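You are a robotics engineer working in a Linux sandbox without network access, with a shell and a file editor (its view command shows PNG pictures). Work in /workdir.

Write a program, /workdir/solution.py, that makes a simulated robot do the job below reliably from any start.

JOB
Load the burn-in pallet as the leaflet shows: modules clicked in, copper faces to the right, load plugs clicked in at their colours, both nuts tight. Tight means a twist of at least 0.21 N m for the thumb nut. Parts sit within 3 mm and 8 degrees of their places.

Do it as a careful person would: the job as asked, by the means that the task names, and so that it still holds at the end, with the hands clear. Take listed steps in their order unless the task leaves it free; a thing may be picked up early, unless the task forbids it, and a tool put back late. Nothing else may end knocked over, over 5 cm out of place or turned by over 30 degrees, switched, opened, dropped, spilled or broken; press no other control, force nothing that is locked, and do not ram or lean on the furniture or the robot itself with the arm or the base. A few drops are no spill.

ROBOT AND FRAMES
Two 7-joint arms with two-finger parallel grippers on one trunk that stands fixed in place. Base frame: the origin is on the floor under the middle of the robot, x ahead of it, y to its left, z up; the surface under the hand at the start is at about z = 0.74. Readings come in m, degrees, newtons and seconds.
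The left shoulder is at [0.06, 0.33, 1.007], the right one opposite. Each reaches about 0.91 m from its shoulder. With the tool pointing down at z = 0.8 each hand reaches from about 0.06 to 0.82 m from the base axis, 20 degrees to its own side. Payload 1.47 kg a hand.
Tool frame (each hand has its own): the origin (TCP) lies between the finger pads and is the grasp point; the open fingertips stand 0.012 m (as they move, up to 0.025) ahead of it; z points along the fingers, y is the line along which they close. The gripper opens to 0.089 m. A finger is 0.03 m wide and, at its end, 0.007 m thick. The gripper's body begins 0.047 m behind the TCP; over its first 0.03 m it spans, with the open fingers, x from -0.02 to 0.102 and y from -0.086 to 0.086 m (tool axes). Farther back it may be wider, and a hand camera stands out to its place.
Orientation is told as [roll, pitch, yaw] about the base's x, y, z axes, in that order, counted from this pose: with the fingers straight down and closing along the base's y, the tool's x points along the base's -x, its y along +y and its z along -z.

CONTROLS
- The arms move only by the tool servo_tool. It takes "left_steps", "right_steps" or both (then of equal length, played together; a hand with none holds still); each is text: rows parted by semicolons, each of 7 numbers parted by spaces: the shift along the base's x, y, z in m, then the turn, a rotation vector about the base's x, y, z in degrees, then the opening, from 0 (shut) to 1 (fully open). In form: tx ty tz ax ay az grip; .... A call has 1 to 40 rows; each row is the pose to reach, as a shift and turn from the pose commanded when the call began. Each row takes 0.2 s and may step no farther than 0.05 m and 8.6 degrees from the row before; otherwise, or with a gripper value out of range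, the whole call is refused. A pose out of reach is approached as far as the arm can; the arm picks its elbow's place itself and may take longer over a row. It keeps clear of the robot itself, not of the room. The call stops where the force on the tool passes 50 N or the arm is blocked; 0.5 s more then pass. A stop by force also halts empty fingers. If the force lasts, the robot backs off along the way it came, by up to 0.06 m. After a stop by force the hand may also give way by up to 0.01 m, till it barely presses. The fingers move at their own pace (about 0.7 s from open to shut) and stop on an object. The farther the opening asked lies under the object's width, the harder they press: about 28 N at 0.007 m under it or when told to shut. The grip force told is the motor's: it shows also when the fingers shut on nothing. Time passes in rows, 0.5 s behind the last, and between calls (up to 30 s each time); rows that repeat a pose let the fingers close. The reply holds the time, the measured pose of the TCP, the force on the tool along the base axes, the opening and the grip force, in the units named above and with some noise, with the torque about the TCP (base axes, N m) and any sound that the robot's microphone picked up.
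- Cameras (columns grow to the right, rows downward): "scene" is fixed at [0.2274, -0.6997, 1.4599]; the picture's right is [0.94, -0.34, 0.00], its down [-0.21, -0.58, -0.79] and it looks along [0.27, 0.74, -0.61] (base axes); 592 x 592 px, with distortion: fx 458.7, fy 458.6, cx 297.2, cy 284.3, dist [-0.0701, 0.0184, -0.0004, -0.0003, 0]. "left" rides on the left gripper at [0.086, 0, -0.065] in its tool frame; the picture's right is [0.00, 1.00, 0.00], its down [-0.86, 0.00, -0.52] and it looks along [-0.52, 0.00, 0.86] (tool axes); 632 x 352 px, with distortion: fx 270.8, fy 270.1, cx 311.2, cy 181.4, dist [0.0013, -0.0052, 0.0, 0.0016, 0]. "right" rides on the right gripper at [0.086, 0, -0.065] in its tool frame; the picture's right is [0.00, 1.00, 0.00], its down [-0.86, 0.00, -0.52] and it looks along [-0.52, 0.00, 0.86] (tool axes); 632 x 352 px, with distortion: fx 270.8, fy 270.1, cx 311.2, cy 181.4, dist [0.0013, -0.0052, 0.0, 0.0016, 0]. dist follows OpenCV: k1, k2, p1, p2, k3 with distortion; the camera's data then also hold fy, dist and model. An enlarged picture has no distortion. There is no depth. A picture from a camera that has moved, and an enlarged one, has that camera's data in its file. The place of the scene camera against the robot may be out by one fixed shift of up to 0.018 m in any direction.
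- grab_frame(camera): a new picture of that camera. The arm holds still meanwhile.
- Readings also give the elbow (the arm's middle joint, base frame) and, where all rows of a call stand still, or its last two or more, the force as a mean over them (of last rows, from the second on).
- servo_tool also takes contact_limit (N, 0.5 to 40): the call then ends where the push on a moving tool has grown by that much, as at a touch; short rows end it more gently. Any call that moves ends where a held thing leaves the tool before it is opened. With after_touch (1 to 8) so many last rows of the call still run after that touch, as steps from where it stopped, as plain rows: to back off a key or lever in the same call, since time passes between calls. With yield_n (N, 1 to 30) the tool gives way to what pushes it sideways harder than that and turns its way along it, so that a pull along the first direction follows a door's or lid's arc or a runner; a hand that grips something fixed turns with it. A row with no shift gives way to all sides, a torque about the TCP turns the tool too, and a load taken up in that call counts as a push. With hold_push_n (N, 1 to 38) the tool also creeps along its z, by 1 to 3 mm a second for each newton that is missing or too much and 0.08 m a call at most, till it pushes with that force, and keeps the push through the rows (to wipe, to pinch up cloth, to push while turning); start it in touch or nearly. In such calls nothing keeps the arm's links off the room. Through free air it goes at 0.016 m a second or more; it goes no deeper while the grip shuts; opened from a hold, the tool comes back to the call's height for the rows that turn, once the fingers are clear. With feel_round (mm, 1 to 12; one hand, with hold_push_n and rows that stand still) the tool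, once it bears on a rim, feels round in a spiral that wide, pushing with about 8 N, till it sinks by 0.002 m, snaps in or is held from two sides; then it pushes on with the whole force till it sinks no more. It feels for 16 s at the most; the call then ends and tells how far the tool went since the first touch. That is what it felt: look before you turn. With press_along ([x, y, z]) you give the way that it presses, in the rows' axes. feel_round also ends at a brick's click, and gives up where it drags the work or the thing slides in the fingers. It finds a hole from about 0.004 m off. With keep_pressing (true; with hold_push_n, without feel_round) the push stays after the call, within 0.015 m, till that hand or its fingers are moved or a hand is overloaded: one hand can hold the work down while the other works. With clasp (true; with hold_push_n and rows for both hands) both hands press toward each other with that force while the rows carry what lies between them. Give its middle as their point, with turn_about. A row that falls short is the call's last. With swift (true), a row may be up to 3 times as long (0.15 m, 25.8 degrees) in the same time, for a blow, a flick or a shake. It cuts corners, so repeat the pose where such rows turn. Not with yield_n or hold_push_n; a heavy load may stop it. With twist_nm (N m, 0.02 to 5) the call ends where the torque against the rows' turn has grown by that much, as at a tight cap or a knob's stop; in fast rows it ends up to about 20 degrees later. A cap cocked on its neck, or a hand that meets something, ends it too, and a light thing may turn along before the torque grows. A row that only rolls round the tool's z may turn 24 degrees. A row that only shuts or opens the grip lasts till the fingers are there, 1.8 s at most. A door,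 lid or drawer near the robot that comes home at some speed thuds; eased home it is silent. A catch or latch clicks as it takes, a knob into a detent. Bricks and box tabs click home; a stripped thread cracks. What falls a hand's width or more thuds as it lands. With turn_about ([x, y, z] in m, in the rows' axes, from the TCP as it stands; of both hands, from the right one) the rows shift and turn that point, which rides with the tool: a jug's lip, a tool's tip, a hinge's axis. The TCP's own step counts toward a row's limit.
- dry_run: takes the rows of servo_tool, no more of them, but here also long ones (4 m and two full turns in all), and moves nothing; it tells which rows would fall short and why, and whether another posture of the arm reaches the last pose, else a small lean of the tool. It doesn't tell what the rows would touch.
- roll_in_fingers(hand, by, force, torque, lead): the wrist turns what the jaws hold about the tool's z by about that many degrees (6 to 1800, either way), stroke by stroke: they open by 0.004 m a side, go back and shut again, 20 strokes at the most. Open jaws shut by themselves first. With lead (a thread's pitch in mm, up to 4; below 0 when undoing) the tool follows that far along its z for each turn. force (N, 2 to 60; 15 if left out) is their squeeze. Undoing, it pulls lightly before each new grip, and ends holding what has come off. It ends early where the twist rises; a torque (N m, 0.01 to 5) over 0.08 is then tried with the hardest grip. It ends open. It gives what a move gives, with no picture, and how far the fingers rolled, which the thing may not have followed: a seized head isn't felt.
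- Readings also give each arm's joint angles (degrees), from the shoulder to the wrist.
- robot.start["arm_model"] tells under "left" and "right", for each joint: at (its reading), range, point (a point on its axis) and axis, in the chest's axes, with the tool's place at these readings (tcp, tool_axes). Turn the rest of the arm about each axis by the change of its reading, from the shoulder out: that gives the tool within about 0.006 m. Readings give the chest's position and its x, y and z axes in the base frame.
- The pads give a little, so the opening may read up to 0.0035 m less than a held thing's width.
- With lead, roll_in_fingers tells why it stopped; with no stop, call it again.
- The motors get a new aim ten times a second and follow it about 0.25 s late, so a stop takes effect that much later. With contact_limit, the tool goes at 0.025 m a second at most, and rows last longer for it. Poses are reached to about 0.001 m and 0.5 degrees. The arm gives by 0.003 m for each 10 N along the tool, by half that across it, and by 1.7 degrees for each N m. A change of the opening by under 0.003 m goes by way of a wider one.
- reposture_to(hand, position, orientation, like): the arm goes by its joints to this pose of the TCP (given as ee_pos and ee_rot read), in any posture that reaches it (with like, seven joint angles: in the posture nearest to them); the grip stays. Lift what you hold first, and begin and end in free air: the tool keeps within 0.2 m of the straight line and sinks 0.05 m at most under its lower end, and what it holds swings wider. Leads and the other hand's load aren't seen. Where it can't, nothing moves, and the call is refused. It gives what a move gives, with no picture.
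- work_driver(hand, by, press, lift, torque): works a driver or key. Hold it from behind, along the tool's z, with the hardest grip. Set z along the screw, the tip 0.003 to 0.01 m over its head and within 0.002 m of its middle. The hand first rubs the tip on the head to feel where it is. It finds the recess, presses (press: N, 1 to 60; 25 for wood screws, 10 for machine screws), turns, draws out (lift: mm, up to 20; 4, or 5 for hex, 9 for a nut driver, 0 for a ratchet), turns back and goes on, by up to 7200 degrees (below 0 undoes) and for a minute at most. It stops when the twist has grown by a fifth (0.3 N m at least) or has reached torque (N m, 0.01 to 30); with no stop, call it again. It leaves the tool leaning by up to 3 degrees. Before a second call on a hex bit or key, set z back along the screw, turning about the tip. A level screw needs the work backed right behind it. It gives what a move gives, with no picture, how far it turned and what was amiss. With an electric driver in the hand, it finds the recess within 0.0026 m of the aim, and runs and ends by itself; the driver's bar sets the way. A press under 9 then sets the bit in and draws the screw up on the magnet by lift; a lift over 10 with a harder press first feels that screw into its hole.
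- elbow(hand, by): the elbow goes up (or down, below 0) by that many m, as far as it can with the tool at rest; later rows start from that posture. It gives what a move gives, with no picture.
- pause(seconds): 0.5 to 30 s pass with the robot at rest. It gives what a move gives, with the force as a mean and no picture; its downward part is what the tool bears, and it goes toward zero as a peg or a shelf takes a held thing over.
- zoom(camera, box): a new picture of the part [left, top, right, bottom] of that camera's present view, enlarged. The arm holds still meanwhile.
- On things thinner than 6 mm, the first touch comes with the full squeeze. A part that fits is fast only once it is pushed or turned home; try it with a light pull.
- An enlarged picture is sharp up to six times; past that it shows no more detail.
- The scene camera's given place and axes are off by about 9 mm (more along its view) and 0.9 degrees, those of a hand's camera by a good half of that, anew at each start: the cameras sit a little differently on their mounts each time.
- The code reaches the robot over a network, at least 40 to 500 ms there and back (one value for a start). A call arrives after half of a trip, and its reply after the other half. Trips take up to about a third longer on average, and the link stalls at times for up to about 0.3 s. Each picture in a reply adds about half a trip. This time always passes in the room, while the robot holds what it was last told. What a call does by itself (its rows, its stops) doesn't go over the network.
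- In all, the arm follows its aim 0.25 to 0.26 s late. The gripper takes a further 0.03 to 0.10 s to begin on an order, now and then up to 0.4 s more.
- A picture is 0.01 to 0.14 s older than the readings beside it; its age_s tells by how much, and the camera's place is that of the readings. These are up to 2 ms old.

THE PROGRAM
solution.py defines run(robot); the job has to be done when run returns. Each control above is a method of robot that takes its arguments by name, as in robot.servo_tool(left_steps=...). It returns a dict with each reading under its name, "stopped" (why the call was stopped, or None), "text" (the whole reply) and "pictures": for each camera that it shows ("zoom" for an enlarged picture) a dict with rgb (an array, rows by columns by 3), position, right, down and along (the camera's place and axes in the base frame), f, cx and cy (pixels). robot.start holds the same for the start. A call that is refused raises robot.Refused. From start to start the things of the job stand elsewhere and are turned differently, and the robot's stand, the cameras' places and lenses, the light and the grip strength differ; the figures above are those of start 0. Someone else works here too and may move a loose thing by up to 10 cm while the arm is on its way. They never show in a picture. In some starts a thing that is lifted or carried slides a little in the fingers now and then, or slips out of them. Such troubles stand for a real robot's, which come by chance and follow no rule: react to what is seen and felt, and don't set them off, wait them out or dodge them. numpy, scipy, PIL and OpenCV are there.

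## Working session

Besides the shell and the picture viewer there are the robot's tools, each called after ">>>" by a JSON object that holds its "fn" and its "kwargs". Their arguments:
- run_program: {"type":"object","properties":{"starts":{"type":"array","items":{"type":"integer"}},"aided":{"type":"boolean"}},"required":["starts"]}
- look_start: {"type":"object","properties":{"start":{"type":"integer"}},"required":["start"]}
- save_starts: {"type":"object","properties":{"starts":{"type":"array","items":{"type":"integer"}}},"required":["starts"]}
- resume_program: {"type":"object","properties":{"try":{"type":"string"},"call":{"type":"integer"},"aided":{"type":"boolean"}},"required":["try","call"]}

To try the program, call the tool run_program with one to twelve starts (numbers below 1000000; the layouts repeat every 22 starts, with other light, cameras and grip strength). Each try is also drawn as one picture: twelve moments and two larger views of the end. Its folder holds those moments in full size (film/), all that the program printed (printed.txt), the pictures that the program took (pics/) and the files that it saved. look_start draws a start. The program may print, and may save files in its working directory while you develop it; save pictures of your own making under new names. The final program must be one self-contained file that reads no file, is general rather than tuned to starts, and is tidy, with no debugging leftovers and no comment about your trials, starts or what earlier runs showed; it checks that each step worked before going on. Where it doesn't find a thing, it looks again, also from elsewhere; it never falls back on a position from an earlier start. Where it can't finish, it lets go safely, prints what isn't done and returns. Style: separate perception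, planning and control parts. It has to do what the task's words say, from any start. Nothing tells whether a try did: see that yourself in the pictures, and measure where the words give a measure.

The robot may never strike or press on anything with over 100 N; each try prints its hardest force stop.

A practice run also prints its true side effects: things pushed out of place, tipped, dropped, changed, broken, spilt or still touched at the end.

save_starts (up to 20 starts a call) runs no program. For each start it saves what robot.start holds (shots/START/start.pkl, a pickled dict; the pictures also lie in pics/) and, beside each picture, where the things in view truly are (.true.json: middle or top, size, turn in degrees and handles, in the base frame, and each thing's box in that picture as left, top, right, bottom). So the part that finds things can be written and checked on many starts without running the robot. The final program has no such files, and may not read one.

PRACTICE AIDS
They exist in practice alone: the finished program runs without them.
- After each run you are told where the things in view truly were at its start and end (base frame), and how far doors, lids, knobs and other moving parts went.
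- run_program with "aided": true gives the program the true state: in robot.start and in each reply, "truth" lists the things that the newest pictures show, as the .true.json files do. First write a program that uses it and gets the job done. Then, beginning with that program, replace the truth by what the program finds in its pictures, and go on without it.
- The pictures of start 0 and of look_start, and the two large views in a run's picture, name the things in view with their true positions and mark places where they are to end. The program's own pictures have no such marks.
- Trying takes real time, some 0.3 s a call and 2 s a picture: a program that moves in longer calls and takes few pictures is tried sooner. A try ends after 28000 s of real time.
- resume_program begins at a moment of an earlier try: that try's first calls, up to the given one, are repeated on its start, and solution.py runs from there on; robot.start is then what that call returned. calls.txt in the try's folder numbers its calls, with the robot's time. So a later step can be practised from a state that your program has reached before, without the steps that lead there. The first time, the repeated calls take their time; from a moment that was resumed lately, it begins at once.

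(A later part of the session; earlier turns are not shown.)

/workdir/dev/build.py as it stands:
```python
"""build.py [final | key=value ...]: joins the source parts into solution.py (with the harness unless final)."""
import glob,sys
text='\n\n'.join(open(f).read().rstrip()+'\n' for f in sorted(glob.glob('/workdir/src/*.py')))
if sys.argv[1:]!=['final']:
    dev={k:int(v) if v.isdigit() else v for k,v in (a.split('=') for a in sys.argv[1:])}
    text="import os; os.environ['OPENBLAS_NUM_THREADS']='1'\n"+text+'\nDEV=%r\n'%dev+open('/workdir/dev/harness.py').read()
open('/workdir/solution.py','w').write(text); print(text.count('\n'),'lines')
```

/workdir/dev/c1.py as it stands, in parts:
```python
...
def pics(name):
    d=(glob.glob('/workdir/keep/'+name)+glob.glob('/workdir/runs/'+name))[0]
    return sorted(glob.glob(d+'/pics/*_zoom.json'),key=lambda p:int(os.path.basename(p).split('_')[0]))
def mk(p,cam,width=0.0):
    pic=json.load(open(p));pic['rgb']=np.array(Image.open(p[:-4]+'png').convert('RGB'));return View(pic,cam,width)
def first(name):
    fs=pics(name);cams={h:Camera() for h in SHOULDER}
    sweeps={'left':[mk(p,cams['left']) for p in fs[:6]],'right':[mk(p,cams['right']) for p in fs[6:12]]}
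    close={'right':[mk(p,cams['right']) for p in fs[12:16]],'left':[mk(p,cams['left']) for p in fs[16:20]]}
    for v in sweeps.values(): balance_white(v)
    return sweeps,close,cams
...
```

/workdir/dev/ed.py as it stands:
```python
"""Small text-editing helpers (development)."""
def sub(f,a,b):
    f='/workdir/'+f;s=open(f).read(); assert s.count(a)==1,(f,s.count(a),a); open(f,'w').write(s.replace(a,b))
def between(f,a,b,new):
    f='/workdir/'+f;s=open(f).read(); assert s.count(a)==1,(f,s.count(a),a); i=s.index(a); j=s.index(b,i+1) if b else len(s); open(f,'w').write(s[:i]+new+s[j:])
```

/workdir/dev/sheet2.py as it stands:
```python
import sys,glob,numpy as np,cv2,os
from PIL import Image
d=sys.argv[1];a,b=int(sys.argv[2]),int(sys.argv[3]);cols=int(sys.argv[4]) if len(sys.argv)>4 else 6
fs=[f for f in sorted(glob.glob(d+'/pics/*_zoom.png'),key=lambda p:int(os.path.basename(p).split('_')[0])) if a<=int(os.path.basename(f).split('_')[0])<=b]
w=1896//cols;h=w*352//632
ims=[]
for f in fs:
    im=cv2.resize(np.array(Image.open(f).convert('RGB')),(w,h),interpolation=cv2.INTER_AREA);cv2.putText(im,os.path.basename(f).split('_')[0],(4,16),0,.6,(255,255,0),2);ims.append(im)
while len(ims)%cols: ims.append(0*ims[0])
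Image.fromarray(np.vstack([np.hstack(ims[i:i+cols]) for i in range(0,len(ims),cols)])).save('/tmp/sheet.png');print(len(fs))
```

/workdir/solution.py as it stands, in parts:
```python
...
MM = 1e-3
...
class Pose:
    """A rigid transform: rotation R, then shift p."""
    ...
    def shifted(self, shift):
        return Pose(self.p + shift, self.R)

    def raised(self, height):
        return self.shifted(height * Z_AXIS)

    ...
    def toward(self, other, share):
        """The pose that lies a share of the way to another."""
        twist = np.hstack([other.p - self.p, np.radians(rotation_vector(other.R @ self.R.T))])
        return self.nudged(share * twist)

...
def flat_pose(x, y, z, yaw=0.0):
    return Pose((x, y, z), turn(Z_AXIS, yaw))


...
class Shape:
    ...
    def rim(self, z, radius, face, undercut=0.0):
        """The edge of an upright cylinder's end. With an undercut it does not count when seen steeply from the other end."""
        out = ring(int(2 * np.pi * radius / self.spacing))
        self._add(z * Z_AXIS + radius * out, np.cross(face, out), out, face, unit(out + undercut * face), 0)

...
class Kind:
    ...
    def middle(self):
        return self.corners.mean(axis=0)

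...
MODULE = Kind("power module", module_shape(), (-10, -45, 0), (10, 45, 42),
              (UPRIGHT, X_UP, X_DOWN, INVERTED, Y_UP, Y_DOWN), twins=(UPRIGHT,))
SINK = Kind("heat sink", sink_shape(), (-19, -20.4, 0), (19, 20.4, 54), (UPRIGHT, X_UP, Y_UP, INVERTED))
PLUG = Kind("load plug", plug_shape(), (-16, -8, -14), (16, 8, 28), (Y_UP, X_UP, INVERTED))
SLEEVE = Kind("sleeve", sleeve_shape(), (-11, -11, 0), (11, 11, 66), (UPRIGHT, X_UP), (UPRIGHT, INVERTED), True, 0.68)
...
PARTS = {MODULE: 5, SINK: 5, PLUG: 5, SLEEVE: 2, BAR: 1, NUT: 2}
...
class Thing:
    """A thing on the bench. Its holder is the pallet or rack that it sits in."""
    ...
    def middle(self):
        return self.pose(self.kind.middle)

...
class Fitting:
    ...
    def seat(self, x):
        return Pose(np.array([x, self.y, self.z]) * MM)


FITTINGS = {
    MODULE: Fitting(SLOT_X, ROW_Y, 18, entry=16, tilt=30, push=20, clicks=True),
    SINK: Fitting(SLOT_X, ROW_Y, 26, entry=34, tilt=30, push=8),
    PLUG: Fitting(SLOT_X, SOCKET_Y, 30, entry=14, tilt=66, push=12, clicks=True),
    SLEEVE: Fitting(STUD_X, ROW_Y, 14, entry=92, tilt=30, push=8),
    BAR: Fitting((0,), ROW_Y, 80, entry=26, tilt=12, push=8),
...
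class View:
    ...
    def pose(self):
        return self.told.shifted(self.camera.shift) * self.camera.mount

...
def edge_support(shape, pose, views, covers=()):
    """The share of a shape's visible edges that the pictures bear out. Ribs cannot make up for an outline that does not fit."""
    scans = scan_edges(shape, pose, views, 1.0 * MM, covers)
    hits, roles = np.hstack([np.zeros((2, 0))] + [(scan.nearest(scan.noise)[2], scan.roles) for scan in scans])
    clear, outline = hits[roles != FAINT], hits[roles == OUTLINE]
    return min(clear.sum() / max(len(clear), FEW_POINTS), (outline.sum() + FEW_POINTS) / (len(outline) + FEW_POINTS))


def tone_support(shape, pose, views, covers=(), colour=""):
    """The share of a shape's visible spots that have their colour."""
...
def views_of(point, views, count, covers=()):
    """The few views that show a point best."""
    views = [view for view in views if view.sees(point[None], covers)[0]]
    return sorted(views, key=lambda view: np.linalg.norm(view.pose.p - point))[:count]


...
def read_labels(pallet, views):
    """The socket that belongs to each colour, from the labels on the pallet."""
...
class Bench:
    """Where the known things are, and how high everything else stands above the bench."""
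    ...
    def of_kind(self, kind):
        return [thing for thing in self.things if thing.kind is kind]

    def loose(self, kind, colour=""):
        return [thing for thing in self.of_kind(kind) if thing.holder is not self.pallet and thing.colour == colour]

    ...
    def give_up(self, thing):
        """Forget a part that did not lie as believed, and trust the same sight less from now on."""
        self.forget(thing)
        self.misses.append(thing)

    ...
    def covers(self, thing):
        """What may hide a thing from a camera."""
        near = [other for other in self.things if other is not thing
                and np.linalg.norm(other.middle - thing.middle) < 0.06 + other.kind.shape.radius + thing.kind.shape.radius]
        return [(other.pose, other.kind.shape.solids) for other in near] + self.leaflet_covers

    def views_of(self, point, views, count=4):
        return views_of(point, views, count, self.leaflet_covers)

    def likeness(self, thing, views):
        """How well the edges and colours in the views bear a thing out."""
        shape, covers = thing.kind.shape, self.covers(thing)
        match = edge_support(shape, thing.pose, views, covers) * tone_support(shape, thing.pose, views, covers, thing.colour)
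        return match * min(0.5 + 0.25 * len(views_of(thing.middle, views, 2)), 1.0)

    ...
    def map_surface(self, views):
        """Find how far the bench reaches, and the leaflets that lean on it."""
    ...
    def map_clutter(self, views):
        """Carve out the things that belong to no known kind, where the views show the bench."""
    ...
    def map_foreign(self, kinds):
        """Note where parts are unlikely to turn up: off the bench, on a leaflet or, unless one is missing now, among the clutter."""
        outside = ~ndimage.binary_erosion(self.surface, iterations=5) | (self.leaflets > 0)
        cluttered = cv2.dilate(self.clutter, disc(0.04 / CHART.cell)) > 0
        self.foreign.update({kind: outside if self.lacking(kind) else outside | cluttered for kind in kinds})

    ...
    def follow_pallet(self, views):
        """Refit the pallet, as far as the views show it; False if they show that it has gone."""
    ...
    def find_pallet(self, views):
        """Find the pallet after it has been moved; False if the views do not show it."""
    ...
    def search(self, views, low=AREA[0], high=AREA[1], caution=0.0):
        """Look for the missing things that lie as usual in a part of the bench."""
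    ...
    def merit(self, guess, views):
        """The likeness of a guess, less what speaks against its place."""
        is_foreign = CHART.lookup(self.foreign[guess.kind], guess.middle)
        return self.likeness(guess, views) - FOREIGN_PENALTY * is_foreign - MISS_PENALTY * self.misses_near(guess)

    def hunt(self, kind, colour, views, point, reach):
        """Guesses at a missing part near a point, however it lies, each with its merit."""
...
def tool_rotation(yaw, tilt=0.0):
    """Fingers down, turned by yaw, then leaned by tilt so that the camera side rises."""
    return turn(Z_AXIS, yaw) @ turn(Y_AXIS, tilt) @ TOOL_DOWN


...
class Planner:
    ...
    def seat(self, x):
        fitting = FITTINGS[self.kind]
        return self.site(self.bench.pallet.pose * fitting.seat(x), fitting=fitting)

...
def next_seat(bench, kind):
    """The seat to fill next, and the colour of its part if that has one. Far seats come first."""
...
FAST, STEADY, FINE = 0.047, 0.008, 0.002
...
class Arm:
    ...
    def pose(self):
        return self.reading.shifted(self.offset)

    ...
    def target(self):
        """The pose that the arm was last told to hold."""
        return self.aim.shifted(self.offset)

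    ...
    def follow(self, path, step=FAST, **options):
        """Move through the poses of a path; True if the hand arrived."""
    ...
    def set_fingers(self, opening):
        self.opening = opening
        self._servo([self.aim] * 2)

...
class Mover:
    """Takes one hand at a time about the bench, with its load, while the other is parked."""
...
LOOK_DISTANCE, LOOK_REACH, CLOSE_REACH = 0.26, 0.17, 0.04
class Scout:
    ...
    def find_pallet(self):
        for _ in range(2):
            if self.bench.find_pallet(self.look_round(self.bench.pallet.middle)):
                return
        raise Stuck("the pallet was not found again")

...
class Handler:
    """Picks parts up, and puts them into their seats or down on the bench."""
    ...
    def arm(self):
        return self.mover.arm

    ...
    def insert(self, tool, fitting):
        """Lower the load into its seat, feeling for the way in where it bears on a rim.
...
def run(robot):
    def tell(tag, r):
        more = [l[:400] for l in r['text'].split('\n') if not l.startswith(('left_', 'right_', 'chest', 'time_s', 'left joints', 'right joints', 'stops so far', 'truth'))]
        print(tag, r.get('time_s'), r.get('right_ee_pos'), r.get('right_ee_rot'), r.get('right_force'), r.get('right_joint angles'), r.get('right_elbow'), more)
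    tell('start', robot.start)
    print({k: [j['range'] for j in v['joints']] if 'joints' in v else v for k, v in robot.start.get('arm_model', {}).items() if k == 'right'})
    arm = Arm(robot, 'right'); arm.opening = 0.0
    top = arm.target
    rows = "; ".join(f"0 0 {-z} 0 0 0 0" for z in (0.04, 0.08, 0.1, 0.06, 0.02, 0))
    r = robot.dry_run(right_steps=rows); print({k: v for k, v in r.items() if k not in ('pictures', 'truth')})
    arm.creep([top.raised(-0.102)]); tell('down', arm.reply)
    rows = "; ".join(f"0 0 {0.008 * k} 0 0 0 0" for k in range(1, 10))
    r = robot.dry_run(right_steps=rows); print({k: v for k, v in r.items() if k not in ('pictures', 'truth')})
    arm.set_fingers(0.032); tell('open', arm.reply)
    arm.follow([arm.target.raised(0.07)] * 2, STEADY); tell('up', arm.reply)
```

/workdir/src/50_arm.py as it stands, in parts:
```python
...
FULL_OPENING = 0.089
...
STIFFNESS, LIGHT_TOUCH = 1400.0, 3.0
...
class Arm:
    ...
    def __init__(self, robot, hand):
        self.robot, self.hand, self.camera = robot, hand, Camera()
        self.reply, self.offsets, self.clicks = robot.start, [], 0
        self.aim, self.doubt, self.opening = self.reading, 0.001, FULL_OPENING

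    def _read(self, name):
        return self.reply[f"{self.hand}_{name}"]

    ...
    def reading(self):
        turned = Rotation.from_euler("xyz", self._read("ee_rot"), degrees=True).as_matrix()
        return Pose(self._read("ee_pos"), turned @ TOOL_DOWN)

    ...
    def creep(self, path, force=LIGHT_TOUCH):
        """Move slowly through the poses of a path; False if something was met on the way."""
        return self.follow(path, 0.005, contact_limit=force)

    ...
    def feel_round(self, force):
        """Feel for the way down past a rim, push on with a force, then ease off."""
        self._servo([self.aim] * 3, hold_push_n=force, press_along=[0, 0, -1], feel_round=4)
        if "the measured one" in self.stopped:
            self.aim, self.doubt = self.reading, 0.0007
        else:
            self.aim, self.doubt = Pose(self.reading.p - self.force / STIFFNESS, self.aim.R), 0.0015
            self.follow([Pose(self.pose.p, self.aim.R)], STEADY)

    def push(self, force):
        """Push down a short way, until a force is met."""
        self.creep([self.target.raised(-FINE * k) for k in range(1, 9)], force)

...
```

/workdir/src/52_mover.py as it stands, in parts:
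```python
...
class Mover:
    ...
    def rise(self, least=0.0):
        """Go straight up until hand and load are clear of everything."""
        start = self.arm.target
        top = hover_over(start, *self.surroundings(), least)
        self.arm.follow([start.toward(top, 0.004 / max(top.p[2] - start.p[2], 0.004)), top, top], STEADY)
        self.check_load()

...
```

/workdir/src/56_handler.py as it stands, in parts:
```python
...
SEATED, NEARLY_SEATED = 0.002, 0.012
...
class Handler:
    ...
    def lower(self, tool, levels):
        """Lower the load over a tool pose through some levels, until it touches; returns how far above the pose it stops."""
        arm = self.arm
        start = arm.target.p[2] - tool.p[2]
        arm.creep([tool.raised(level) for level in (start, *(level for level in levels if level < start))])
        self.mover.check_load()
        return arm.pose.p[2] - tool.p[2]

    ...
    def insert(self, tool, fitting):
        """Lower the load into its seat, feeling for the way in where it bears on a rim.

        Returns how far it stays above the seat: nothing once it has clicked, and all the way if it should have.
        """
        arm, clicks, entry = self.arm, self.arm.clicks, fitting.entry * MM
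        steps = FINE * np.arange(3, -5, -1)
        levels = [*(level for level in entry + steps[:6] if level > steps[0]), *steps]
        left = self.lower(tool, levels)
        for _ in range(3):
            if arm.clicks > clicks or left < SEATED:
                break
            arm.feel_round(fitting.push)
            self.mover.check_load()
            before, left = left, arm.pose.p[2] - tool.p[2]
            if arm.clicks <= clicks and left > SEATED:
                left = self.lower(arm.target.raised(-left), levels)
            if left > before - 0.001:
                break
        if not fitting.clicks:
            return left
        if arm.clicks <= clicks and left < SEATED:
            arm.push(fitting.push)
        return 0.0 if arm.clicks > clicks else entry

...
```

```bash
cd /workdir; cat /tmp/c3.txt | tail -n +13; python3 dev/build.py final && cat >> solution.py <<'EOF'


def run(robot):
    class Spy:
        start, Refused = robot.start, robot.Refused
        def servo_tool(self, **kw):
            r = robot.servo_tool(**kw)
            more = [l[:330] for l in r['text'].split('\n') if not l.startswith(('left_', 'right_', 'chest', 'time_s', 'left joints', 'right joints', 'stops so far', 'truth'))]
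            print(' ', r.get('time_s'), [k for k in kw if 'steps' not in k], kw['right_steps'].split(';')[-1][:28], r.get('right_ee_pos'), r.get('right_ee_rot'), r.get('right_force'), r.get('right_mean force'), str(more).replace("the force on the tool changed by as much as was asked; the commanded pose now lies on the row's line, as far along as the tool got", 'TOUCH'))
            return r
    mover = Mover(Spy()); arm = mover.arm = mover.arms['right']; arm.opening = 0.0
    h = Handler(mover, None)
    top = Pose((0.5994, -0.1826, 0.9286), tool_rotation(-120, 20))
    for d in ((0, 0), (0.0, 0.001), (-0.001, 0.0)):
        tool = top.raised(-0.102).shifted(np.array([*d, 0]))
        print(d); print('left', h.insert(tool, FITTINGS[SLEEVE]), arm.target.p, arm.pose.p)
        if np.linalg.norm((arm.target.p - tool.p)[:2]) > 0.003: break
        arm.follow([top, top], STEADY)
    arm.set_fingers(0.032); arm.follow([arm.target.raised(0.06)] * 2, STEADY)
EOF
grep -h -A1 "feel_ro" runs/0[123]*/log.txt | grep "feel_ro" | sed -E 's/.*feel_ro=4//' | cut -c1-250 | tail -40
```

```text
030_start13210 | guess off 9 | right 0.76 off 1.2 4s | left 0.83 off 0.1 8s
030_start13210 | guess off 11 | right 0.78 off 1.2 9s | left 0.82 off 0.0 3s
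030_start14311 | guess off 7 | right 0.83 off 1.2 8s | left 0.83 off 0.0 4s
030_start14311 | guess off 11 | right 0.83 off 1.2 5s | left 0.86 off 0.0 3s
030_start15412 | guess off 10 | right 0.84 off 1.1 4s | left 0.79 off 0.0 2s
030_start15412 | guess off 4 | right 0.84 off 1.1 4s | left 0.80 off 0.0 2s
030_start16515 | guess off 21 | right 0.82 off 1.0 5s | left 0.83 off 0.0 2s
030_start16515 | guess off 8 | right 0.79 off 1.0 6s | left 0.84 off 0.0 3s
030_start17616 | guess off 17 | right 0.83 off 1.1 4s | left 0.76 off 0.0 2s
030_start17616 | guess off 6 | right 0.83 off 1.1 4s | left 0.78 off 0.0 2s
030_start22005 | guess off 14 | right 0.78 off 1.4 11s | left 0.78 off 0.0 2s
030_start22005 | guess off 9 | right 0.81 off 1.4 5s | left 0.81 off 0.0 3s
036_start18719 | guess off 18 | right 0.79 off 1.0 8s | left 0.83 off 0.0 4s
036_start18719 | guess off 11 | right 0.78 off 1.0 5s | left 0.77 off 0.0 4s
036_start19813 | guess off 12 | right 0.83 off 1.1 9s | left 0.84 off 0.0 2s
036_start19813 | guess off 11 | right 0.85 off 1.1 6s | left 0.81 off 0.0 2s
036_start22004 | guess off 10 | right 0.82 off 1.2 5s | left 0.80 off 0.1 3s
036_start22004 | guess off 11 | right 0.84 off 1.2 7s | left 0.80 off 0.0 3s
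036_start22006 | guess off 13 | right 0.84 off 1.5 7s | left 0.78 off 0.0 3s
036_start22006 | guess off 19 | right 0.81 off 1.5 11s | left 0.78 off 0.0 4s
036_start22008 | guess off 25 | right 0.83 off 1.5 13s | left 0.83 off 0.0 3s
036_start22008 | guess off 7 | right 0.80 off 1.5 4s | left 0.84 off 0.0 8s
036_start22014 | guess off 20 | right 0.84 off 0.9 8s | left 0.80 off 0.0 2s
3029 lines
 [616.6   4.3 819.2] [-0.5, 0.7, 99.3] F [-0.4  0.4  2.8] w21.1 q  ['the left tool went since the first touch: [-0.0009, -0.0001, -0.0742]', 'stopped in row 3 (left hand): it sank and bears again, or is held from two sides; the commanded pose is now 
 [480.9 288.2 814.3] [-0.7, 20.6, 141.9] F [ 0.8 -0.9  6.5] w21.2 q  ['the left tool went since the first touch: [0.0003, 0.0002, -0.0005]']
 [555.3 142.8 850.2] [0.0, 0.5, 114.4] F [-0.3  0.3  4.6] w28.0 q  ['the left tool went since the first touch: [-0.0001, 0.0001, -0.0045]', 'stopped in row 3 (left hand): it sank and bears again, or is held from two sides; the commanded pose is now t
 [613.5  19.5 800.9] [-0.1, 28.6, 177.0] F [-0.3  0.6  7.1] w19.9 q  ['the left tool went since the first touch: [-0.0001, -0.0006, -0.0061]', 'heard: snap', 'stopped in row 3 (left hand): it sank and bears again, or is held from two sides; the comma
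 [622.6  71.2 797.9] [0.0, -0.2, 177.4] F [-1.7  1.1  6.9] w19.8 q  ['the left tool went since the first touch: [0.0002, 0.0005, -0.0059]', 'heard: snap', 'stopped in row 3 (left hand): it sank and bears again, or is held from two sides; the commande
 [624.9 123.  797.8] [0.1, -0.1, -2.7] F [-1.8  0.7  7.7] w19.8 q  ['the left tool went since the first touch: [-0.0002, 0.0, -0.0055]', 'heard: snap', 'stopped in row 3 (left hand): it sank and bears again, or is held from two sides; the commanded p
 [628.3 174.9 803.5] [0.0, 0.1, -3.1] F [-2.1  0.4  7.2] w19.9 q  ['the left tool went since the first touch: [0.0001, -0.0003, -0.0059]', 'heard: snap', 'stopped in row 3 (left hand): it sank and bears again, or is held from two sides; the commanded
 [625.1 227.7 802.4] [0.1, -30.9, -2.8] F [-1.4  0.3  7. ] w19.9 q  ['the left tool went since the first touch: [0.0, -0.0001, -0.0062]', 'heard: snap', 'stopped in row 3 (left hand): it sank and bears again, or is held from two sides; the commanded 
 [594.7  83.8 795.4] [2.0, -30.5, -99.5] F [-1.4  0.2  6.7] w20.1 q  ['the left tool went since the first touch: [-0.0015, 0.0005, -0.0058]', 'heard: snap', 'stopped in row 3 (left hand): it sank and bears again, or is held from two sides; the comman
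 [388.6 101.6 799. ] [-0.3, -30.9, 82.1] F [0.  2.3 7.5] w19.9 q  ['the left tool went since the first touch: [0.0, 0.0, -0.0063]', 'heard: snap', 'stopped in row 3 (left hand): it sank and bears again, or is held from two sides; the commanded pose i
 [543.9  82.7 810. ] [0.3, 0.0, 81.9] F [-1.1  0.5  7.2] w20.1 q  ['the left tool went since the first touch: [0.0002, 0.0, -0.0058]', 'heard: snap', 'stopped in row 3 (left hand): it sank and bears again, or is held from two sides; the commanded pos
 [492.1  88.1 797.9] [-0.1, -20.7, 81.8] F [-1.   1.7  8.2] w19.9 q  ['the left tool went since the first touch: [0.0002, -0.0001, -0.0056]', 'heard: snap', 'stopped in row 3 (left hand): it sank and bears again, or is held from two sides; the comman
 [439.7  93.4 800.2] [0.0, -30.7, 81.3] F [0.5 1.8 6.9] w19.6 q  ['the left tool went since the first touch: [-0.0001, -0.0002, -0.0063]', 'heard: snap', 'stopped in row 3 (left hand): it sank and bears again, or is held from two sides; the commanded
 [599.5   0.9 799.4] [0.0, 30.7, 178.3] F [-2.4  0.4  6.8] w20.2 q  ['the left tool went since the first touch: [0.0001, -0.0002, -0.0062]', 'heard: snap', 'stopped in row 3 (left hand): it sank and bears again, or is held from two sides; the command
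 [610.3  52.8 798.1] [0.1, 0.3, 178.1] F [-3.1  1.   7.3] w20.1 q  ['the left tool went since the first touch: [-0.0002, 0.0002, -0.0064]', 'heard: snap', 'stopped in row 3 (left hand): it sank and bears again, or is held from two sides; the commande
 [606.3 208.5 799.4] [0.1, 30.5, 178.8] F [-2.7  0.8  6.4] w19.8 q  ['the left tool went since the first touch: [-0.0003, 0.0001, -0.0058]', 'heard: snap', 'stopped in row 3 (left hand): it sank and bears again, or is held from two sides; the command
 [609.9 104.6 798.6] [-0.1, -0.1, -1.5] F [-1.8  0.1  7.1] w20.1 q  ['the left tool went since the first touch: [0.0, -0.0001, -0.0056]', 'heard: snap', 'stopped in row 3 (left hand): it sank and bears again, or is held from two sides; the commanded 
 [615.  156.5 799.2] [-0.1, -20.4, 178.8] F [-1.5  0.2  6.8] w20.0 q  ['the left tool went since the first touch: [0.0001, 0.0001, -0.0057]', 'heard: snap', 'stopped in row 3 (left hand): it sank and bears again, or is held from two sides; the comman
 [609.6 209.2 833.3] [-1.6, 0.4, 89.2] F [-0.8  0.3  7.1] w40.7 q  ['the left tool went since the first touch: [-0.0037, 0.0003, 0.0006]', 'stopped in row 3 (left hand): it sank and bears again, or is held from two sides; the commanded pose is now th
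 [607.6 100.7 831.5] [1.0, 11.2, -91.4] F [-0.1 -0.4  6.5] w40.6 q  ['the right tool went since the first touch: [-0.0022, -0.0016, 0.0001]', 'stopped in row 3 (right hand): it sank and bears again, or is held from two sides; the commanded pose is no
 [608.4  12.7 835.8] [0.5, -30.3, -91.7] F [-0.5 -0.2  7.1] w41.0 q  ['the left tool went since the first touch: [0.0002, 0.0022, -0.0005]']
 [504.9  55.4 801.1] [0.0, 30.8, 178.7] F [-2.3  0.9  4. ] w32.4 q  ['the left tool went since the first touch: [0.0001, -0.0003, -0.0009]', 'heard: snap', 'stopped in row 3 (left hand): it sank and bears again, or is held from two sides; the command
 [526.2  91.2 806.8] [-0.5, -28.8, 88.6] F [-0.4  0.5  7.2] w16.0 q  ['the left tool went since the first touch: [-0.0001, -0.0026, -0.014]', 'heard: snap', 'stopped in row 3 (left hand): it sank and bears again, or is held from two sides; the comman
 [505.8 159.5 800.4] [0.0, -50.7, -1.0] F [-1.2 -0.2  6.4] w32.1 q  ['the right tool went since the first touch: [0.0, -0.0014, -0.0142]', 'heard: snap', 'stopped in row 3 (right hand): it sank and bears again, or is held from two sides; the commande
 [ 601.6 -123.   799.2] [0.0, 30.4, 180.0] F [-2.4 -0.5  7.5] w20.3 q  ['the right tool went since the first touch: [-0.0001, 0.0, -0.0061]', 'heard: snap', 'stopped in row 3 (right hand): it sank and bears again, or is held from two sides; the comma
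 [607.8 -71.1 798.2] [0.1, -0.2, -180.0] F [-2.8 -0.4  7.5] w20.2 q  ['the right tool went since the first touch: [0.0001, 0.0, -0.006]', 'heard: snap', 'stopped in row 3 (right hand): it sank and bears again, or is held from two sides; the commanded
 [608.3 -20.4 798.6] [-0.1, -0.5, 180.0] F [-2.   0.7  6.5] w19.8 q  ['the left tool went since the first touch: [0.0001, -0.0003, -0.0057]', 'heard: snap', 'stopped in row 3 (left hand): it sank and bears again, or is held from two sides; the comman
 [610.4  31.7 805.7] [-0.2, -10.2, -180.0] F [-1.9  1.1  7.4] w20.1 q  ['the left tool went since the first touch: [0.0004, -0.0003, -0.0061]', 'heard: snap', 'stopped in row 3 (left hand): it sank and bears again, or is held from two sides; the comm
 [602.7  84.2 799.7] [-0.1, 30.9, 179.9] F [ 0.3 -0.1  6.7] w20.2 q  ['the right tool went since the first touch: [0.0001, -0.0003, -0.006]', 'heard: snap', 'stopped in row 3 (right hand): it sank and bears again, or is held from two sides; the comma
 [608.4 -78.1 831.4] [0.9, 1.4, -90.0] F [-0.3  0.5  7. ] w40.8 q  ['the right tool went since the first touch: [-0.0004, -0.0062, -0.0008]']
 [610.2 -72.7 830.2] [-0.4, 2.3, -89.9] F [-0.9 -0.1  4.6] w41.1 q  ['the right tool went since the first touch: [0.0017, -0.0025, -0.0332]', 'stopped in row 3 (right hand): it sank and bears again, or is held from two sides; the commanded pose is no
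 [500.6 -71.5 803.6] [1.0, 50.8, -179.2] F [-0.2 -1.3  4.1] w32.1 q  ['the right tool went since the first touch: [0.0, 0.0004, -0.0012]', 'heard: snap', 'stopped in row 3 (right hand): it sank and bears again, or is held from two sides; the commande
 [500.5  32.2 800.7] [-0.4, 50.6, 179.4] F [-0.2 -0.5  7. ] w31.8 q  ['the right tool went since the first touch: [0.0003, 0.0002, -0.001]', 'heard: snap', 'stopped in row 3 (right hand): it sank and bears again, or is held from two sides; the comman
 [ 614.7 -134.9  802.5] [-0.7, 30.0, 177.9] F [-0.1 -0.   6.4] w19.8 q  ['the left tool went since the first touch: [0.0001, -0.001, -0.006]', 'heard: snap', 'stopped in row 3 (left hand): it sank and bears again, or is held from two sides; the comma
 [622.2 -82.5 798.2] [0.0, 0.0, 177.5] F [-1.6 -0.5  6.8] w20.0 q  ['the right tool went since the first touch: [0.0001, 0.0, -0.0058]', 'heard: snap', 'stopped in row 3 (right hand): it sank and bears again, or is held from two sides; the commanded 
 [626.5 -31.5 798.7] [-0.1, -0.2, 177.8] F [-2.3  1.5  6.5] w19.9 q  ['the left tool went since the first touch: [0.0, 0.0, -0.0061]', 'heard: snap', 'stopped in row 3 (left hand): it sank and bears again, or is held from two sides; the commanded pos
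 [627.4  20.2 803.5] [0.1, -0.4, -2.5] F [-3.2  0.8  7.3] w20.0 q  ['the left tool went since the first touch: [-0.0003, -0.0001, -0.0095]', 'heard: snap', 'stopped in row 3 (left hand): it sank and bears again, or is held from two sides; the command
 [623.1  72.7 801. ] [-0.2, -30.9, -1.9] F [-2.1  0.4  6.8] w20.1 q  ['the left tool went since the first touch: [-0.0003, -0.0002, -0.0061]', 'heard: snap', 'stopped in row 3 (left hand): it sank and bears again, or is held from two sides; the comma
 [ 513.1 -130.4  803.1] [-0.3, 52.5, 177.0] F [-1.3 -0.3  4. ] w31.9 q  ['the right tool went since the first touch: [0.0009, -0.0001, -0.0007]', 'heard: snap', 'stopped in row 3 (right hand): it sank and bears again, or is held from two sides; the c
 [543.  -14.8 807. ] [-0.5, -30.1, -92.1] F [-1.4 -1.4  4.5] w16.2 q  ['the right tool went since the first touch: [0.0005, -0.0003, -0.0008]', 'heard: snap', 'stopped in row 3 (right hand): it sank and bears again, or is held from two sides; the com
```

>>> {"fn": "resume_program", "kwargs": {"try": "036_start22006", "call": 370, "aided": true}}

```text
start 22006: the program ran to its end; ended at 933 s after 9 calls; force stops 0; side effects: none; picture: runs/038_start22006/film.png
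truly, at the start (base frame, m): burn-in pallet middle [0.583, -0.02, 0.793], turned -90.0 degrees; locking bar middle [0.734, 0.003, 0.746], turned -92.0 degrees; heat sink middle [0.406, 0.018, 0.767], turned 20.0 degrees; heat sink middle [0.362, -0.324, 0.767], turned -74.0 degrees; heat sink middle [0.34, -0.089, 0.767], turned -153.0 degrees; heat sink middle [0.442, -0.135, 0.767], turned -15.0 degrees; heat sink middle [0.785, -0.343, 0.767], turned -144.0 degrees; long sleeve middle [0.633, 0.439, 0.773], turned -142.0 degrees; long sleeve middle [0.446, 0.342, 0.773], turned 0.0 degrees; power module middle [0.439, 0.174, 0.761], turned 138.0 degrees; power module middle [0.57, 0.294, 0.761], turned -165.0 degrees; power module middle [0.354, 0.249, 0.761], turned -167.0 degrees; power module middle [0.553, 0.198, 0.761], turned -83.0 degrees; power module middle [0.682, 0.251, 0.761], turned -61.0 degrees; white load plug middle [0.705, -0.283, 0.768], turned -2.0 degrees; yellow load plug middle [0.478, -0.395, 0.748], turned -177.0 degrees
truly, at the end (base frame, m): burn-in pallet middle [0.582, -0.021, 0.793], turned -91.0 degrees; locking bar middle [0.734, 0.003, 0.746], turned -92.0 degrees; heat sink middle [0.609, 0.031, 0.793], turned -91.0 degrees; heat sink middle [0.606, -0.073, 0.793], turned 89.0 degrees; heat sink middle [0.607, -0.021, 0.793], turned 89.0 degrees; heat sink middle [0.609, 0.083, 0.793], turned -91.0 degrees; heat sink middle [0.606, -0.125, 0.793], turned -91.0 degrees; long sleeve middle [0.633, 0.439, 0.773], turned -142.0 degrees; long sleeve middle [0.605, -0.171, 0.787], turned 0.0 degrees; power module middle [0.608, 0.083, 0.779], turned -91.0 degrees; power module middle [0.607, 0.031, 0.779], turned -90.0 degrees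; power module middle [0.606, -0.072, 0.779], turned -91.0 degrees; power module middle [0.606, -0.125, 0.779], turned -91.0 degrees; power module middle [0.607, -0.021, 0.779], turned -90.0 degrees; white load plug middle [0.525, 0.084, 0.777], turned 89.0 degrees; yellow load plug middle [0.524, 0.032, 0.777], turned 89.0 degrees
(0, 0)
  872.9 ['contact_limit']  0.00020 0.00060 -0.10950 -0 [0.6002, -0.1818, 0.8898] [0.3, 19.9, -119.9] [0.3, -0.7, -0.4] None ["stopped in row 14 (right hand): TOUCH"]
  894.6 ['hold_push_n', 'press_along', 'feel_round']  0.00000 0.00000 0.00000 0.0 [0.5977, -0.184, 0.8153] [-0.1, 22.0, -120.3] [-3.0, -1.5, 8.3] [-0.15, 0.21, 5.33] ['the right tool went since the first touch: [-0.0029, -0.0017, -0.0007]']
  895.5 [] -0.00011 0.00015 0.00381 0.0 [0.5971, -0.184, 0.8154] [-0.2, 21.8, -120.4] [0.8, 0.4, 2.2] None []
left -0.011199999999999988 [ 0.59736864 -0.184       0.81535523] [ 0.5971 -0.184   0.8154]
  899.4 []  0.00203 0.00140 0.11324 -0. [0.598, -0.1828, 0.9278] [-0.1, 20.7, -120.0] [0.3, -0.4, -0.7] None []
(0.0, 0.001)
  902.8 ['contact_limit']  0.00073 0.00110 -0.10959 -0 [0.5986, -0.182, 0.8927] [-0.2, 20.2, -120.1] [-1.2, -1.1, 0.7] None ["stopped in row 13 (right hand): TOUCH"]
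  927.5 ['hold_push_n', 'press_along', 'feel_round']  0.00000 0.00000 0.00000 0.0 [0.5972, -0.1844, 0.8156] [0.4, 20.7, -119.1] [6.6, 7.9, 0.2] [1.15, 1.04, 2.02] ['the right tool went since the first touch: [-0.0009, -0.001, -0.0001]']
  928.4 [] 0.00082 0.00074 0.00144 0.00 [0.5972, -0.1844, 0.8156] [0.4, 20.7, -119.1] [5.2, 6.5, -0.3] None []
left -0.01100000000000001 [ 0.5972 -0.1844  0.8156] [ 0.5972 -0.1844  0.8156]
  930.1 []  0.00000 0.00000 0.00000 0.0 [0.5971, -0.184, 0.8156] [0.3, 20.7, -119.1] [-0.8, -0.4, 0.1] [-0.1, 0.2, -0.08] []
  932.6 []  0.00000 0.00000 0.06000 0.0 [0.5941, -0.1902, 0.8741] [0.0, 20.3, -119.3] [0.3, 0.0, -0.1] None []
```

```bash
cd /workdir && python3 - <<'EOF'
import sys; sys.path.insert(0,'dev')
from ed import *
sub('src/56_handler.py','''        left = self.lower(tool, levels)
        for _ in range(3):
            if arm.clicks > clicks or left < SEATED:
                break
''','''        left, past_rims = self.lower(tool, levels), SEATED if fitting.locks else NEARLY_SEATED
        for _ in range(0 if fitting.locks else 2):
            if left > SEATED:
                left = self.lower(tool, sorted({*levels, *(left + steps[4:])}, reverse=True))
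        for _ in range(3):
            if arm.clicks > clicks or left < past_rims:
                break
''')
sub('src/56_handler.py','''"""Lower the load into its seat, feeling for the way in where it bears on a rim.
''','''"""Lower the load into its seat, on past any light bump, and feel for the way in where it bears on a rim.
''')
sub('src/50_arm.py','''Pose(self.reading.p - self.force / STIFFNESS, self.aim.R), 0.0015''','''Pose(self.reading.p - (self.force + self._read("force")) / 2 / STIFFNESS, self.aim.R), 0.0015''')
sub('src/50_arm.py','''            self.follow([Pose(self.pose.p, self.aim.R)], STEADY)
''','''            self.follow([Pose(self.pose.p, self.aim.R)], STEADY)
            self.is_adrift = True
''')
sub('src/50_arm.py','''        self.aim, self.doubt, self.opening = self.reading, 0.001, FULL_OPENING
''','''        self.aim, self.doubt, self.is_adrift, self.opening = self.reading, 0.001, False, FULL_OPENING
''')
sub('src/50_arm.py','''    def push(self, force):''','''    def take_bearings(self, pose):
        """Learn the aim anew by a short move to a pose, if feeling round has left it adrift."""
        if self.is_adrift:
            self.doubt, self.is_adrift = 0.005, False
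            self.follow([pose, pose], STEADY)

    def push(self, force):''')
sub('src/52_mover.py','''        self.arm.follow([start.toward(top, 0.004 / max(top.p[2] - start.p[2], 0.004)), top, top], STEADY)
''','''        first = start.toward(top, 0.004 / max(top.p[2] - start.p[2], 0.004))
        self.arm.take_bearings(first)
        self.arm.follow([first, top, top], STEADY)
''')
EOF
cat > dev/c5.py <<'EOF'
from c1 import *
np.set_printoptions(precision=1,suppress=True)
name='036_start22006'
sweeps,close,cams=first(name)
cams['right'].mount=Pose(np.array([0.4446,3.4214,5.3413])*MM,Rotation.from_rotvec(np.radians([0.1866,0.3537,-0.0575])).as_matrix())
cams['left'].mount=Pose(np.array([0.911,-4.2892,8.0207])*MM,Rotation.from_rotvec(np.radians([0.1247,-0.1316,0.2239])).as_matrix())
cams['right'].shift[:]=np.array([0,-.44,-.57])*MM;cams['left'].shift[:]=-cams['right'].shift
fs=pics(name);num={int(os.path.basename(p).split('_')[0]):p for p in fs}
V=sum(sweeps.values(),[]);P=flat_pose(.583,-.01987,.73975,-90)
B=Bench(P,read_labels(P,V));B.map_surface(V);B.search(V);B.map_clutter(V);B.map_foreign(PARTS)
print([(k.name,len(B.of_kind(k))) for k in PARTS])
for kind in (MODULE,SINK,PLUG):
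    for _ in range(5):
        x,c=next_seat(B,kind);t=(B.loose(kind,c) or [Thing(kind,Pose(),c)])[0];t.pose=B.pallet.pose*FITTINGS[kind].seat(x);t.holder=B.pallet
        if t not in B.things: B.things.append(t)
s=min(B.of_kind(SLEEVE),key=lambda t:t.middle[0]);s.pose=P*FITTINGS[SLEEVE].seat(150);B.give_up(s)
vs=lambda *ns:[mk(num[n],cams['right']) for n in ns]
v1=vs(441,443,445);print('follow',B.follow_pallet(v1),B.pallet.pose.p*1e3,B.pallet.pose.yaw)
print('find',B.find_pallet(vs(447,450,453)),B.pallet.pose.p*1e3,B.pallet.pose.yaw,'sure',SLEEVE.sure)
def show(r): print([(round(m,2),(t.middle*1e3).round(1).tolist(),round(t.pose.R[2,2],2)) for m,t in sorted(r,key=lambda e:-e[0])[:5]])
r=B.hunt(SLEEVE,'',v1,s.middle,LOOK_REACH);show(r)
T=Thing(SLEEVE,B.pallet.pose*FITTINGS[SLEEVE].seat(150));print('seat',T.middle*1e3)
for ns in ((441,443,445),(456,458,460),(463,466,468),(529,532,534),(537,539,542)):
    v=vs(*ns);print(ns,'like %.2f edge %.2f tone %.2f'%(B.likeness(T,v),edge_support(SLEEVE.shape,T.pose,v,B.covers(T)),tone_support(SLEEVE.shape,T.pose,v,B.covers(T))),'merit %.2f'%B.merit(T,v))
    show(B.hunt(SLEEVE,'',v+B.views_of(T.middle,v1,2),T.middle,CLOSE_REACH))
EOF
(cd dev; OMP_NUM_THREADS=1 python3 -u c5.py > /tmp/c5.txt 2>&1 &)
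python3 dev/build.py final && cat >> solution.py <<'EOF'


def run(robot):
    class Spy:
        start, Refused = robot.start, robot.Refused
        def servo_tool(self, **kw):
            r = robot.servo_tool(**kw)
            more = [l[:330] for l in r['text'].split('\n') if not l.startswith(('left_', 'right_', 'chest', 'time_s', 'left joints', 'right joints', 'stops so far', 'truth'))]
            print(' ', r.get('time_s'), [k[:4] for k in kw if 'steps' not in k], kw['right_steps'].split(';')[-1][:26], r.get('right_ee_pos'), r.get('right_ee_rot'), r.get('right_force'), r.get('right_mean force') or '', str(more).replace("the force on the tool changed by as much as was asked; the commanded pose now lies on the row's line, as far along as the tool got", 'TOUCH'))
            return r
    mover = Mover(Spy()); arm = mover.arm = mover.arms['right']; arm.opening = 0.0
    h = Handler(mover, None)
    top = Pose((0.5994, -0.1826, 0.9286), tool_rotation(-120, 20))
    for d in ((0, 0), (0.001, 0.0005), (0.002, 0.001), (0, 0)):
        arm.follow([top, top], STEADY)
        tool = top.raised(-0.113).shifted(np.array([*d, 0]))
        print(d); print('left', h.insert(tool, FITTINGS[SLEEVE]), arm.target.p, arm.pose.p)
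    for _ in range(2):
        arm.set_fingers(0.0); arm.feel_round(8); print(arm.target.p)
        arm.set_fingers(0.038); mover.rise(0.06); print(arm.target.p)
        arm.creep([tool.raised(0.06), tool])
    mover.rise(0.1)
EOF
```

```text
3041 lines
```

>>> {"fn": "resume_program", "kwargs": {"try": "036_start22006", "call": 370, "aided": true}}

```text
start 22006: the program ran to its end; ended at 1013 s after 35 calls; force stops 0; side effects: none; picture: runs/039_start22006/film.png
truly, at the start (base frame, m): burn-in pallet middle [0.583, -0.02, 0.793], turned -90.0 degrees; locking bar middle [0.734, 0.003, 0.746], turned -92.0 degrees; heat sink middle [0.406, 0.018, 0.767], turned 20.0 degrees; heat sink middle [0.362, -0.324, 0.767], turned -74.0 degrees; heat sink middle [0.34, -0.089, 0.767], turned -153.0 degrees; heat sink middle [0.442, -0.135, 0.767], turned -15.0 degrees; heat sink middle [0.785, -0.343, 0.767], turned -144.0 degrees; long sleeve middle [0.633, 0.439, 0.773], turned -142.0 degrees; long sleeve middle [0.446, 0.342, 0.773], turned 0.0 degrees; power module middle [0.439, 0.174, 0.761], turned 138.0 degrees; power module middle [0.57, 0.294, 0.761], turned -165.0 degrees; power module middle [0.354, 0.249, 0.761], turned -167.0 degrees; power module middle [0.553, 0.198, 0.761], turned -83.0 degrees; power module middle [0.682, 0.251, 0.761], turned -61.0 degrees; white load plug middle [0.705, -0.283, 0.768], turned -2.0 degrees; yellow load plug middle [0.478, -0.395, 0.748], turned -177.0 degrees
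truly, at the end (base frame, m): burn-in pallet middle [0.582, -0.02, 0.793], turned -90.0 degrees; locking bar middle [0.734, 0.003, 0.746], turned -92.0 degrees; heat sink middle [0.609, 0.032, 0.793], turned -90.0 degrees; heat sink middle [0.606, -0.072, 0.793], turned 89.0 degrees; heat sink middle [0.608, -0.02, 0.793], turned 90.0 degrees; heat sink middle [0.609, 0.083, 0.793], turned -90.0 degrees; heat sink middle [0.607, -0.124, 0.793], turned -91.0 degrees; long sleeve middle [0.633, 0.439, 0.773], turned -142.0 degrees; long sleeve middle [0.605, -0.17, 0.787], turned 2.0 degrees; power module middle [0.608, 0.083, 0.779], turned -91.0 degrees; power module middle [0.608, 0.031, 0.779], turned -90.0 degrees; power module middle [0.607, -0.072, 0.779], turned -91.0 degrees; power module middle [0.606, -0.125, 0.779], turned -91.0 degrees; power module middle [0.607, -0.021, 0.779], turned -90.0 degrees; white load plug middle [0.525, 0.084, 0.777], turned 89.0 degrees; yellow load plug middle [0.525, 0.032, 0.777], turned 89.0 degrees
nd): TOUCH"]
  952.8 ['hold', 'pres', 'feel']  0.00000 0.00000 0.00000 0 [0.6017, -0.1823, 0.8166] [-0.9, 17.1, -118.9] [0.0, 0.9, 0.4] [-0.13, 0.25, 2.41] ['the right tool went since the first touch: [0.002, 0.0015, -0.0731]', 'stopped in row 3 (right hand): it sank and bears again, or is held from two sides; the commanded pose is now the measured one']
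left 0.0010000000000000009 [ 0.6017 -0.1823  0.8166] [ 0.6017 -0.1823  0.8166]
  953.9 []  0.00000 0.00000 0.00000 0 [0.6017, -0.1823, 0.8166] [-0.9, 17.1, -118.9] [-0.1, -0.4, 0.8] [0.36, 0.25, 0.63] []
  971.2 ['hold', 'pres', 'feel']  0.00000 0.00000 0.00000 0 [0.5996, -0.1831, 0.8157] [-1.0, 18.7, -118.8] [-2.3, -1.8, 10.9] [0.14, 0.35, 7.55] ['the right tool went since the first touch: [-0.0023, -0.0009, -0.0008]']
  972.1 [] -0.00077 -0.00052 0.00659  [0.5987, -0.1834, 0.8157] [-0.9, 18.7, -118.9] [4.8, -0.2, -0.3]  []
[ 0.59937034 -0.18317655  0.8157    ]
  973.8 []  0.00000 0.00000 0.00000 0 [0.5987, -0.1834, 0.8156] [-0.8, 18.7, -118.9] [0.0, 0.3, 0.3] [0.14, -0.14, -0.24] []
  974.9 []  0.00000 0.00000 0.00400 0 [0.5964, -0.1828, 0.8193] [-1.4, 18.3, -119.1] [-0.3, -0.5, 0.6]  []
  977.5 []  0.00290 -0.00037 0.05639  [0.5999, -0.1832, 0.8756] [-0.9, 17.8, -119.0] [0.3, 0.0, 0.9]  []
[ 0.59955929 -0.18318492  0.87566433]
  980.8 ['cont']  -0.00016 0.00058 -0.06006 [0.5999, -0.1834, 0.8154] [-0.1, 20.2, -119.7] [0.2, -0.2, -0.7]  []
  982.1 []  0.00000 0.00000 0.00000 0 [0.5995, -0.1832, 0.8154] [-0.1, 20.2, -119.7] [-0.3, -0.4, -0.2] [-0.24, -0.05, -0.07] []
  999.4 ['hold', 'pres', 'feel']  0.00000 0.00000 0.00000 0 [0.5978, -0.183, 0.8147] [0.9, 21.1, -119.0] [10.3, -7.9, 7.2] [0.03, -0.04, 7.68] ['the right tool went since the first touch: [-0.0017, 0.0002, -0.0007]']
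  1000.3 [] 0.00369 -0.00284 0.00531 0 [0.598, -0.1829, 0.8148] [0.7, 20.9, -118.8] [9.7, -4.4, 0.4]  []
[ 0.59781409 -0.18299295  0.81470705]
  1002.0 []  0.00000 0.00000 0.00000 0 [0.5981, -0.183, 0.8148] [0.7, 20.9, -118.8] [-0.7, 0.2, 0.1] [0.27, 0.14, 0.08] []
  1003.1 []  0.00000 0.00000 0.00400 0 [0.5914, -0.1779, 0.8158] [-0.1, 20.5, -118.3] [1.3, -1.9, -1.2]  []
  1005.8 []  0.00591 -0.00469 0.05868  [0.5976, -0.1811, 0.8758] [-0.2, 20.5, -119.6] [0.3, 0.5, 0.7]  []
[ 0.59767325 -0.18174763  0.87542607]
  1009.1 ['cont']  0.00173 -0.00085 -0.05983 [0.5993, -0.1826, 0.8161] [-0.2, 20.0, -120.1] [-0.2, 0.2, -0.7]  []
  1012.7 []  0.00000 0.00000 0.10000 0 [0.5986, -0.1835, 0.9148] [-0.2, 20.0, -120.1] [0.7, -0.7, -0.8]  []
```

```bash
cd /workdir && python3 dev/build.py final; sed 's/np.float64//g' /tmp/c5.txt; python3 dev/sheet2.py keep/036_start22008 150 480 8
```

```text
3041 lines
[('power module', 5), ('heat sink', 5), ('load plug', 5), ('sleeve', 2), ('locking bar', 1), ('thumb nut', 1)]
follow False [583.  -19.9 739.8] -89.99999999999999
find True [571.4 -31.  739.8] -97.25874240580606 sure 0.68
[((0.77), [577.5, -182.3, 786.4], (1.0)), ((0.77), [577.4, -182.3, 786.4], (1.0)), ((0.77), [577.4, -182.3, 786.5], (1.0)), ((0.76), [577.4, -182.3, 786.6], (1.0)), ((0.75), [577.4, -182.3, 786.6], (1.0))]
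seat [ 577.2 -183.   786.8]
(441, 443, 445) like 0.56 edge 0.64 tone 0.87 merit 0.56
[((0.76), [577.4, -182.3, 786.5], (1.0)), ((0.75), [577.4, -182.3, 786.4], (1.0)), ((0.75), [577.4, -182.3, 786.4], (1.0)), ((0.74), [577.4, -182.3, 786.5], (1.0)), ((0.74), [577.4, -182.3, 786.4], (1.0))]
(456, 458, 460) like 0.47 edge 0.54 tone 0.86 merit 0.47
[((0.74), [577.0, -181.9, 786.5], (1.0)), ((0.74), [577.0, -181.9, 786.4], (1.0)), ((0.73), [577.0, -181.9, 786.4], (1.0)), ((0.73), [577.0, -181.9, 786.3], (1.0)), ((0.71), [577.0, -181.9, 786.3], (-1.0))]
(463, 466, 468) like 0.66 edge 0.73 tone 0.91 merit 0.66
[((0.74), [577.3, -182.2, 786.1], (-1.0)), ((0.73), [577.3, -182.2, 786.1], (1.0)), ((0.73), [577.3, -182.2, 786.1], (1.0)), ((0.73), [577.3, -182.2, 786.1], (1.0)), ((0.73), [577.3, -182.2, 786.1], (1.0))]
(529, 532, 534) like 0.67 edge 0.77 tone 0.88 merit 0.67
[((0.69), [577.7, -182.7, 786.6], (1.0)), ((0.69), [577.7, -182.8, 786.6], (1.0)), ((0.68), [577.7, -182.8, 786.7], (1.0)), ((0.68), [577.7, -182.7, 786.6], (1.0)), ((0.68), [577.7, -182.8, 786.7], (1.0))]
(537, 539, 542) like 0.68 edge 0.75 tone 0.91 merit 0.68
[((0.7), [577.6, -182.5, 786.3], (1.0)), ((0.7), [577.6, -182.5, 786.3], (1.0)), ((0.7), [577.6, -182.5, 786.4], (1.0)), ((0.7), [577.6, -182.5, 786.3], (1.0)), ((0.7), [577.6, -182.5, 786.3], (1.0))]
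73
```

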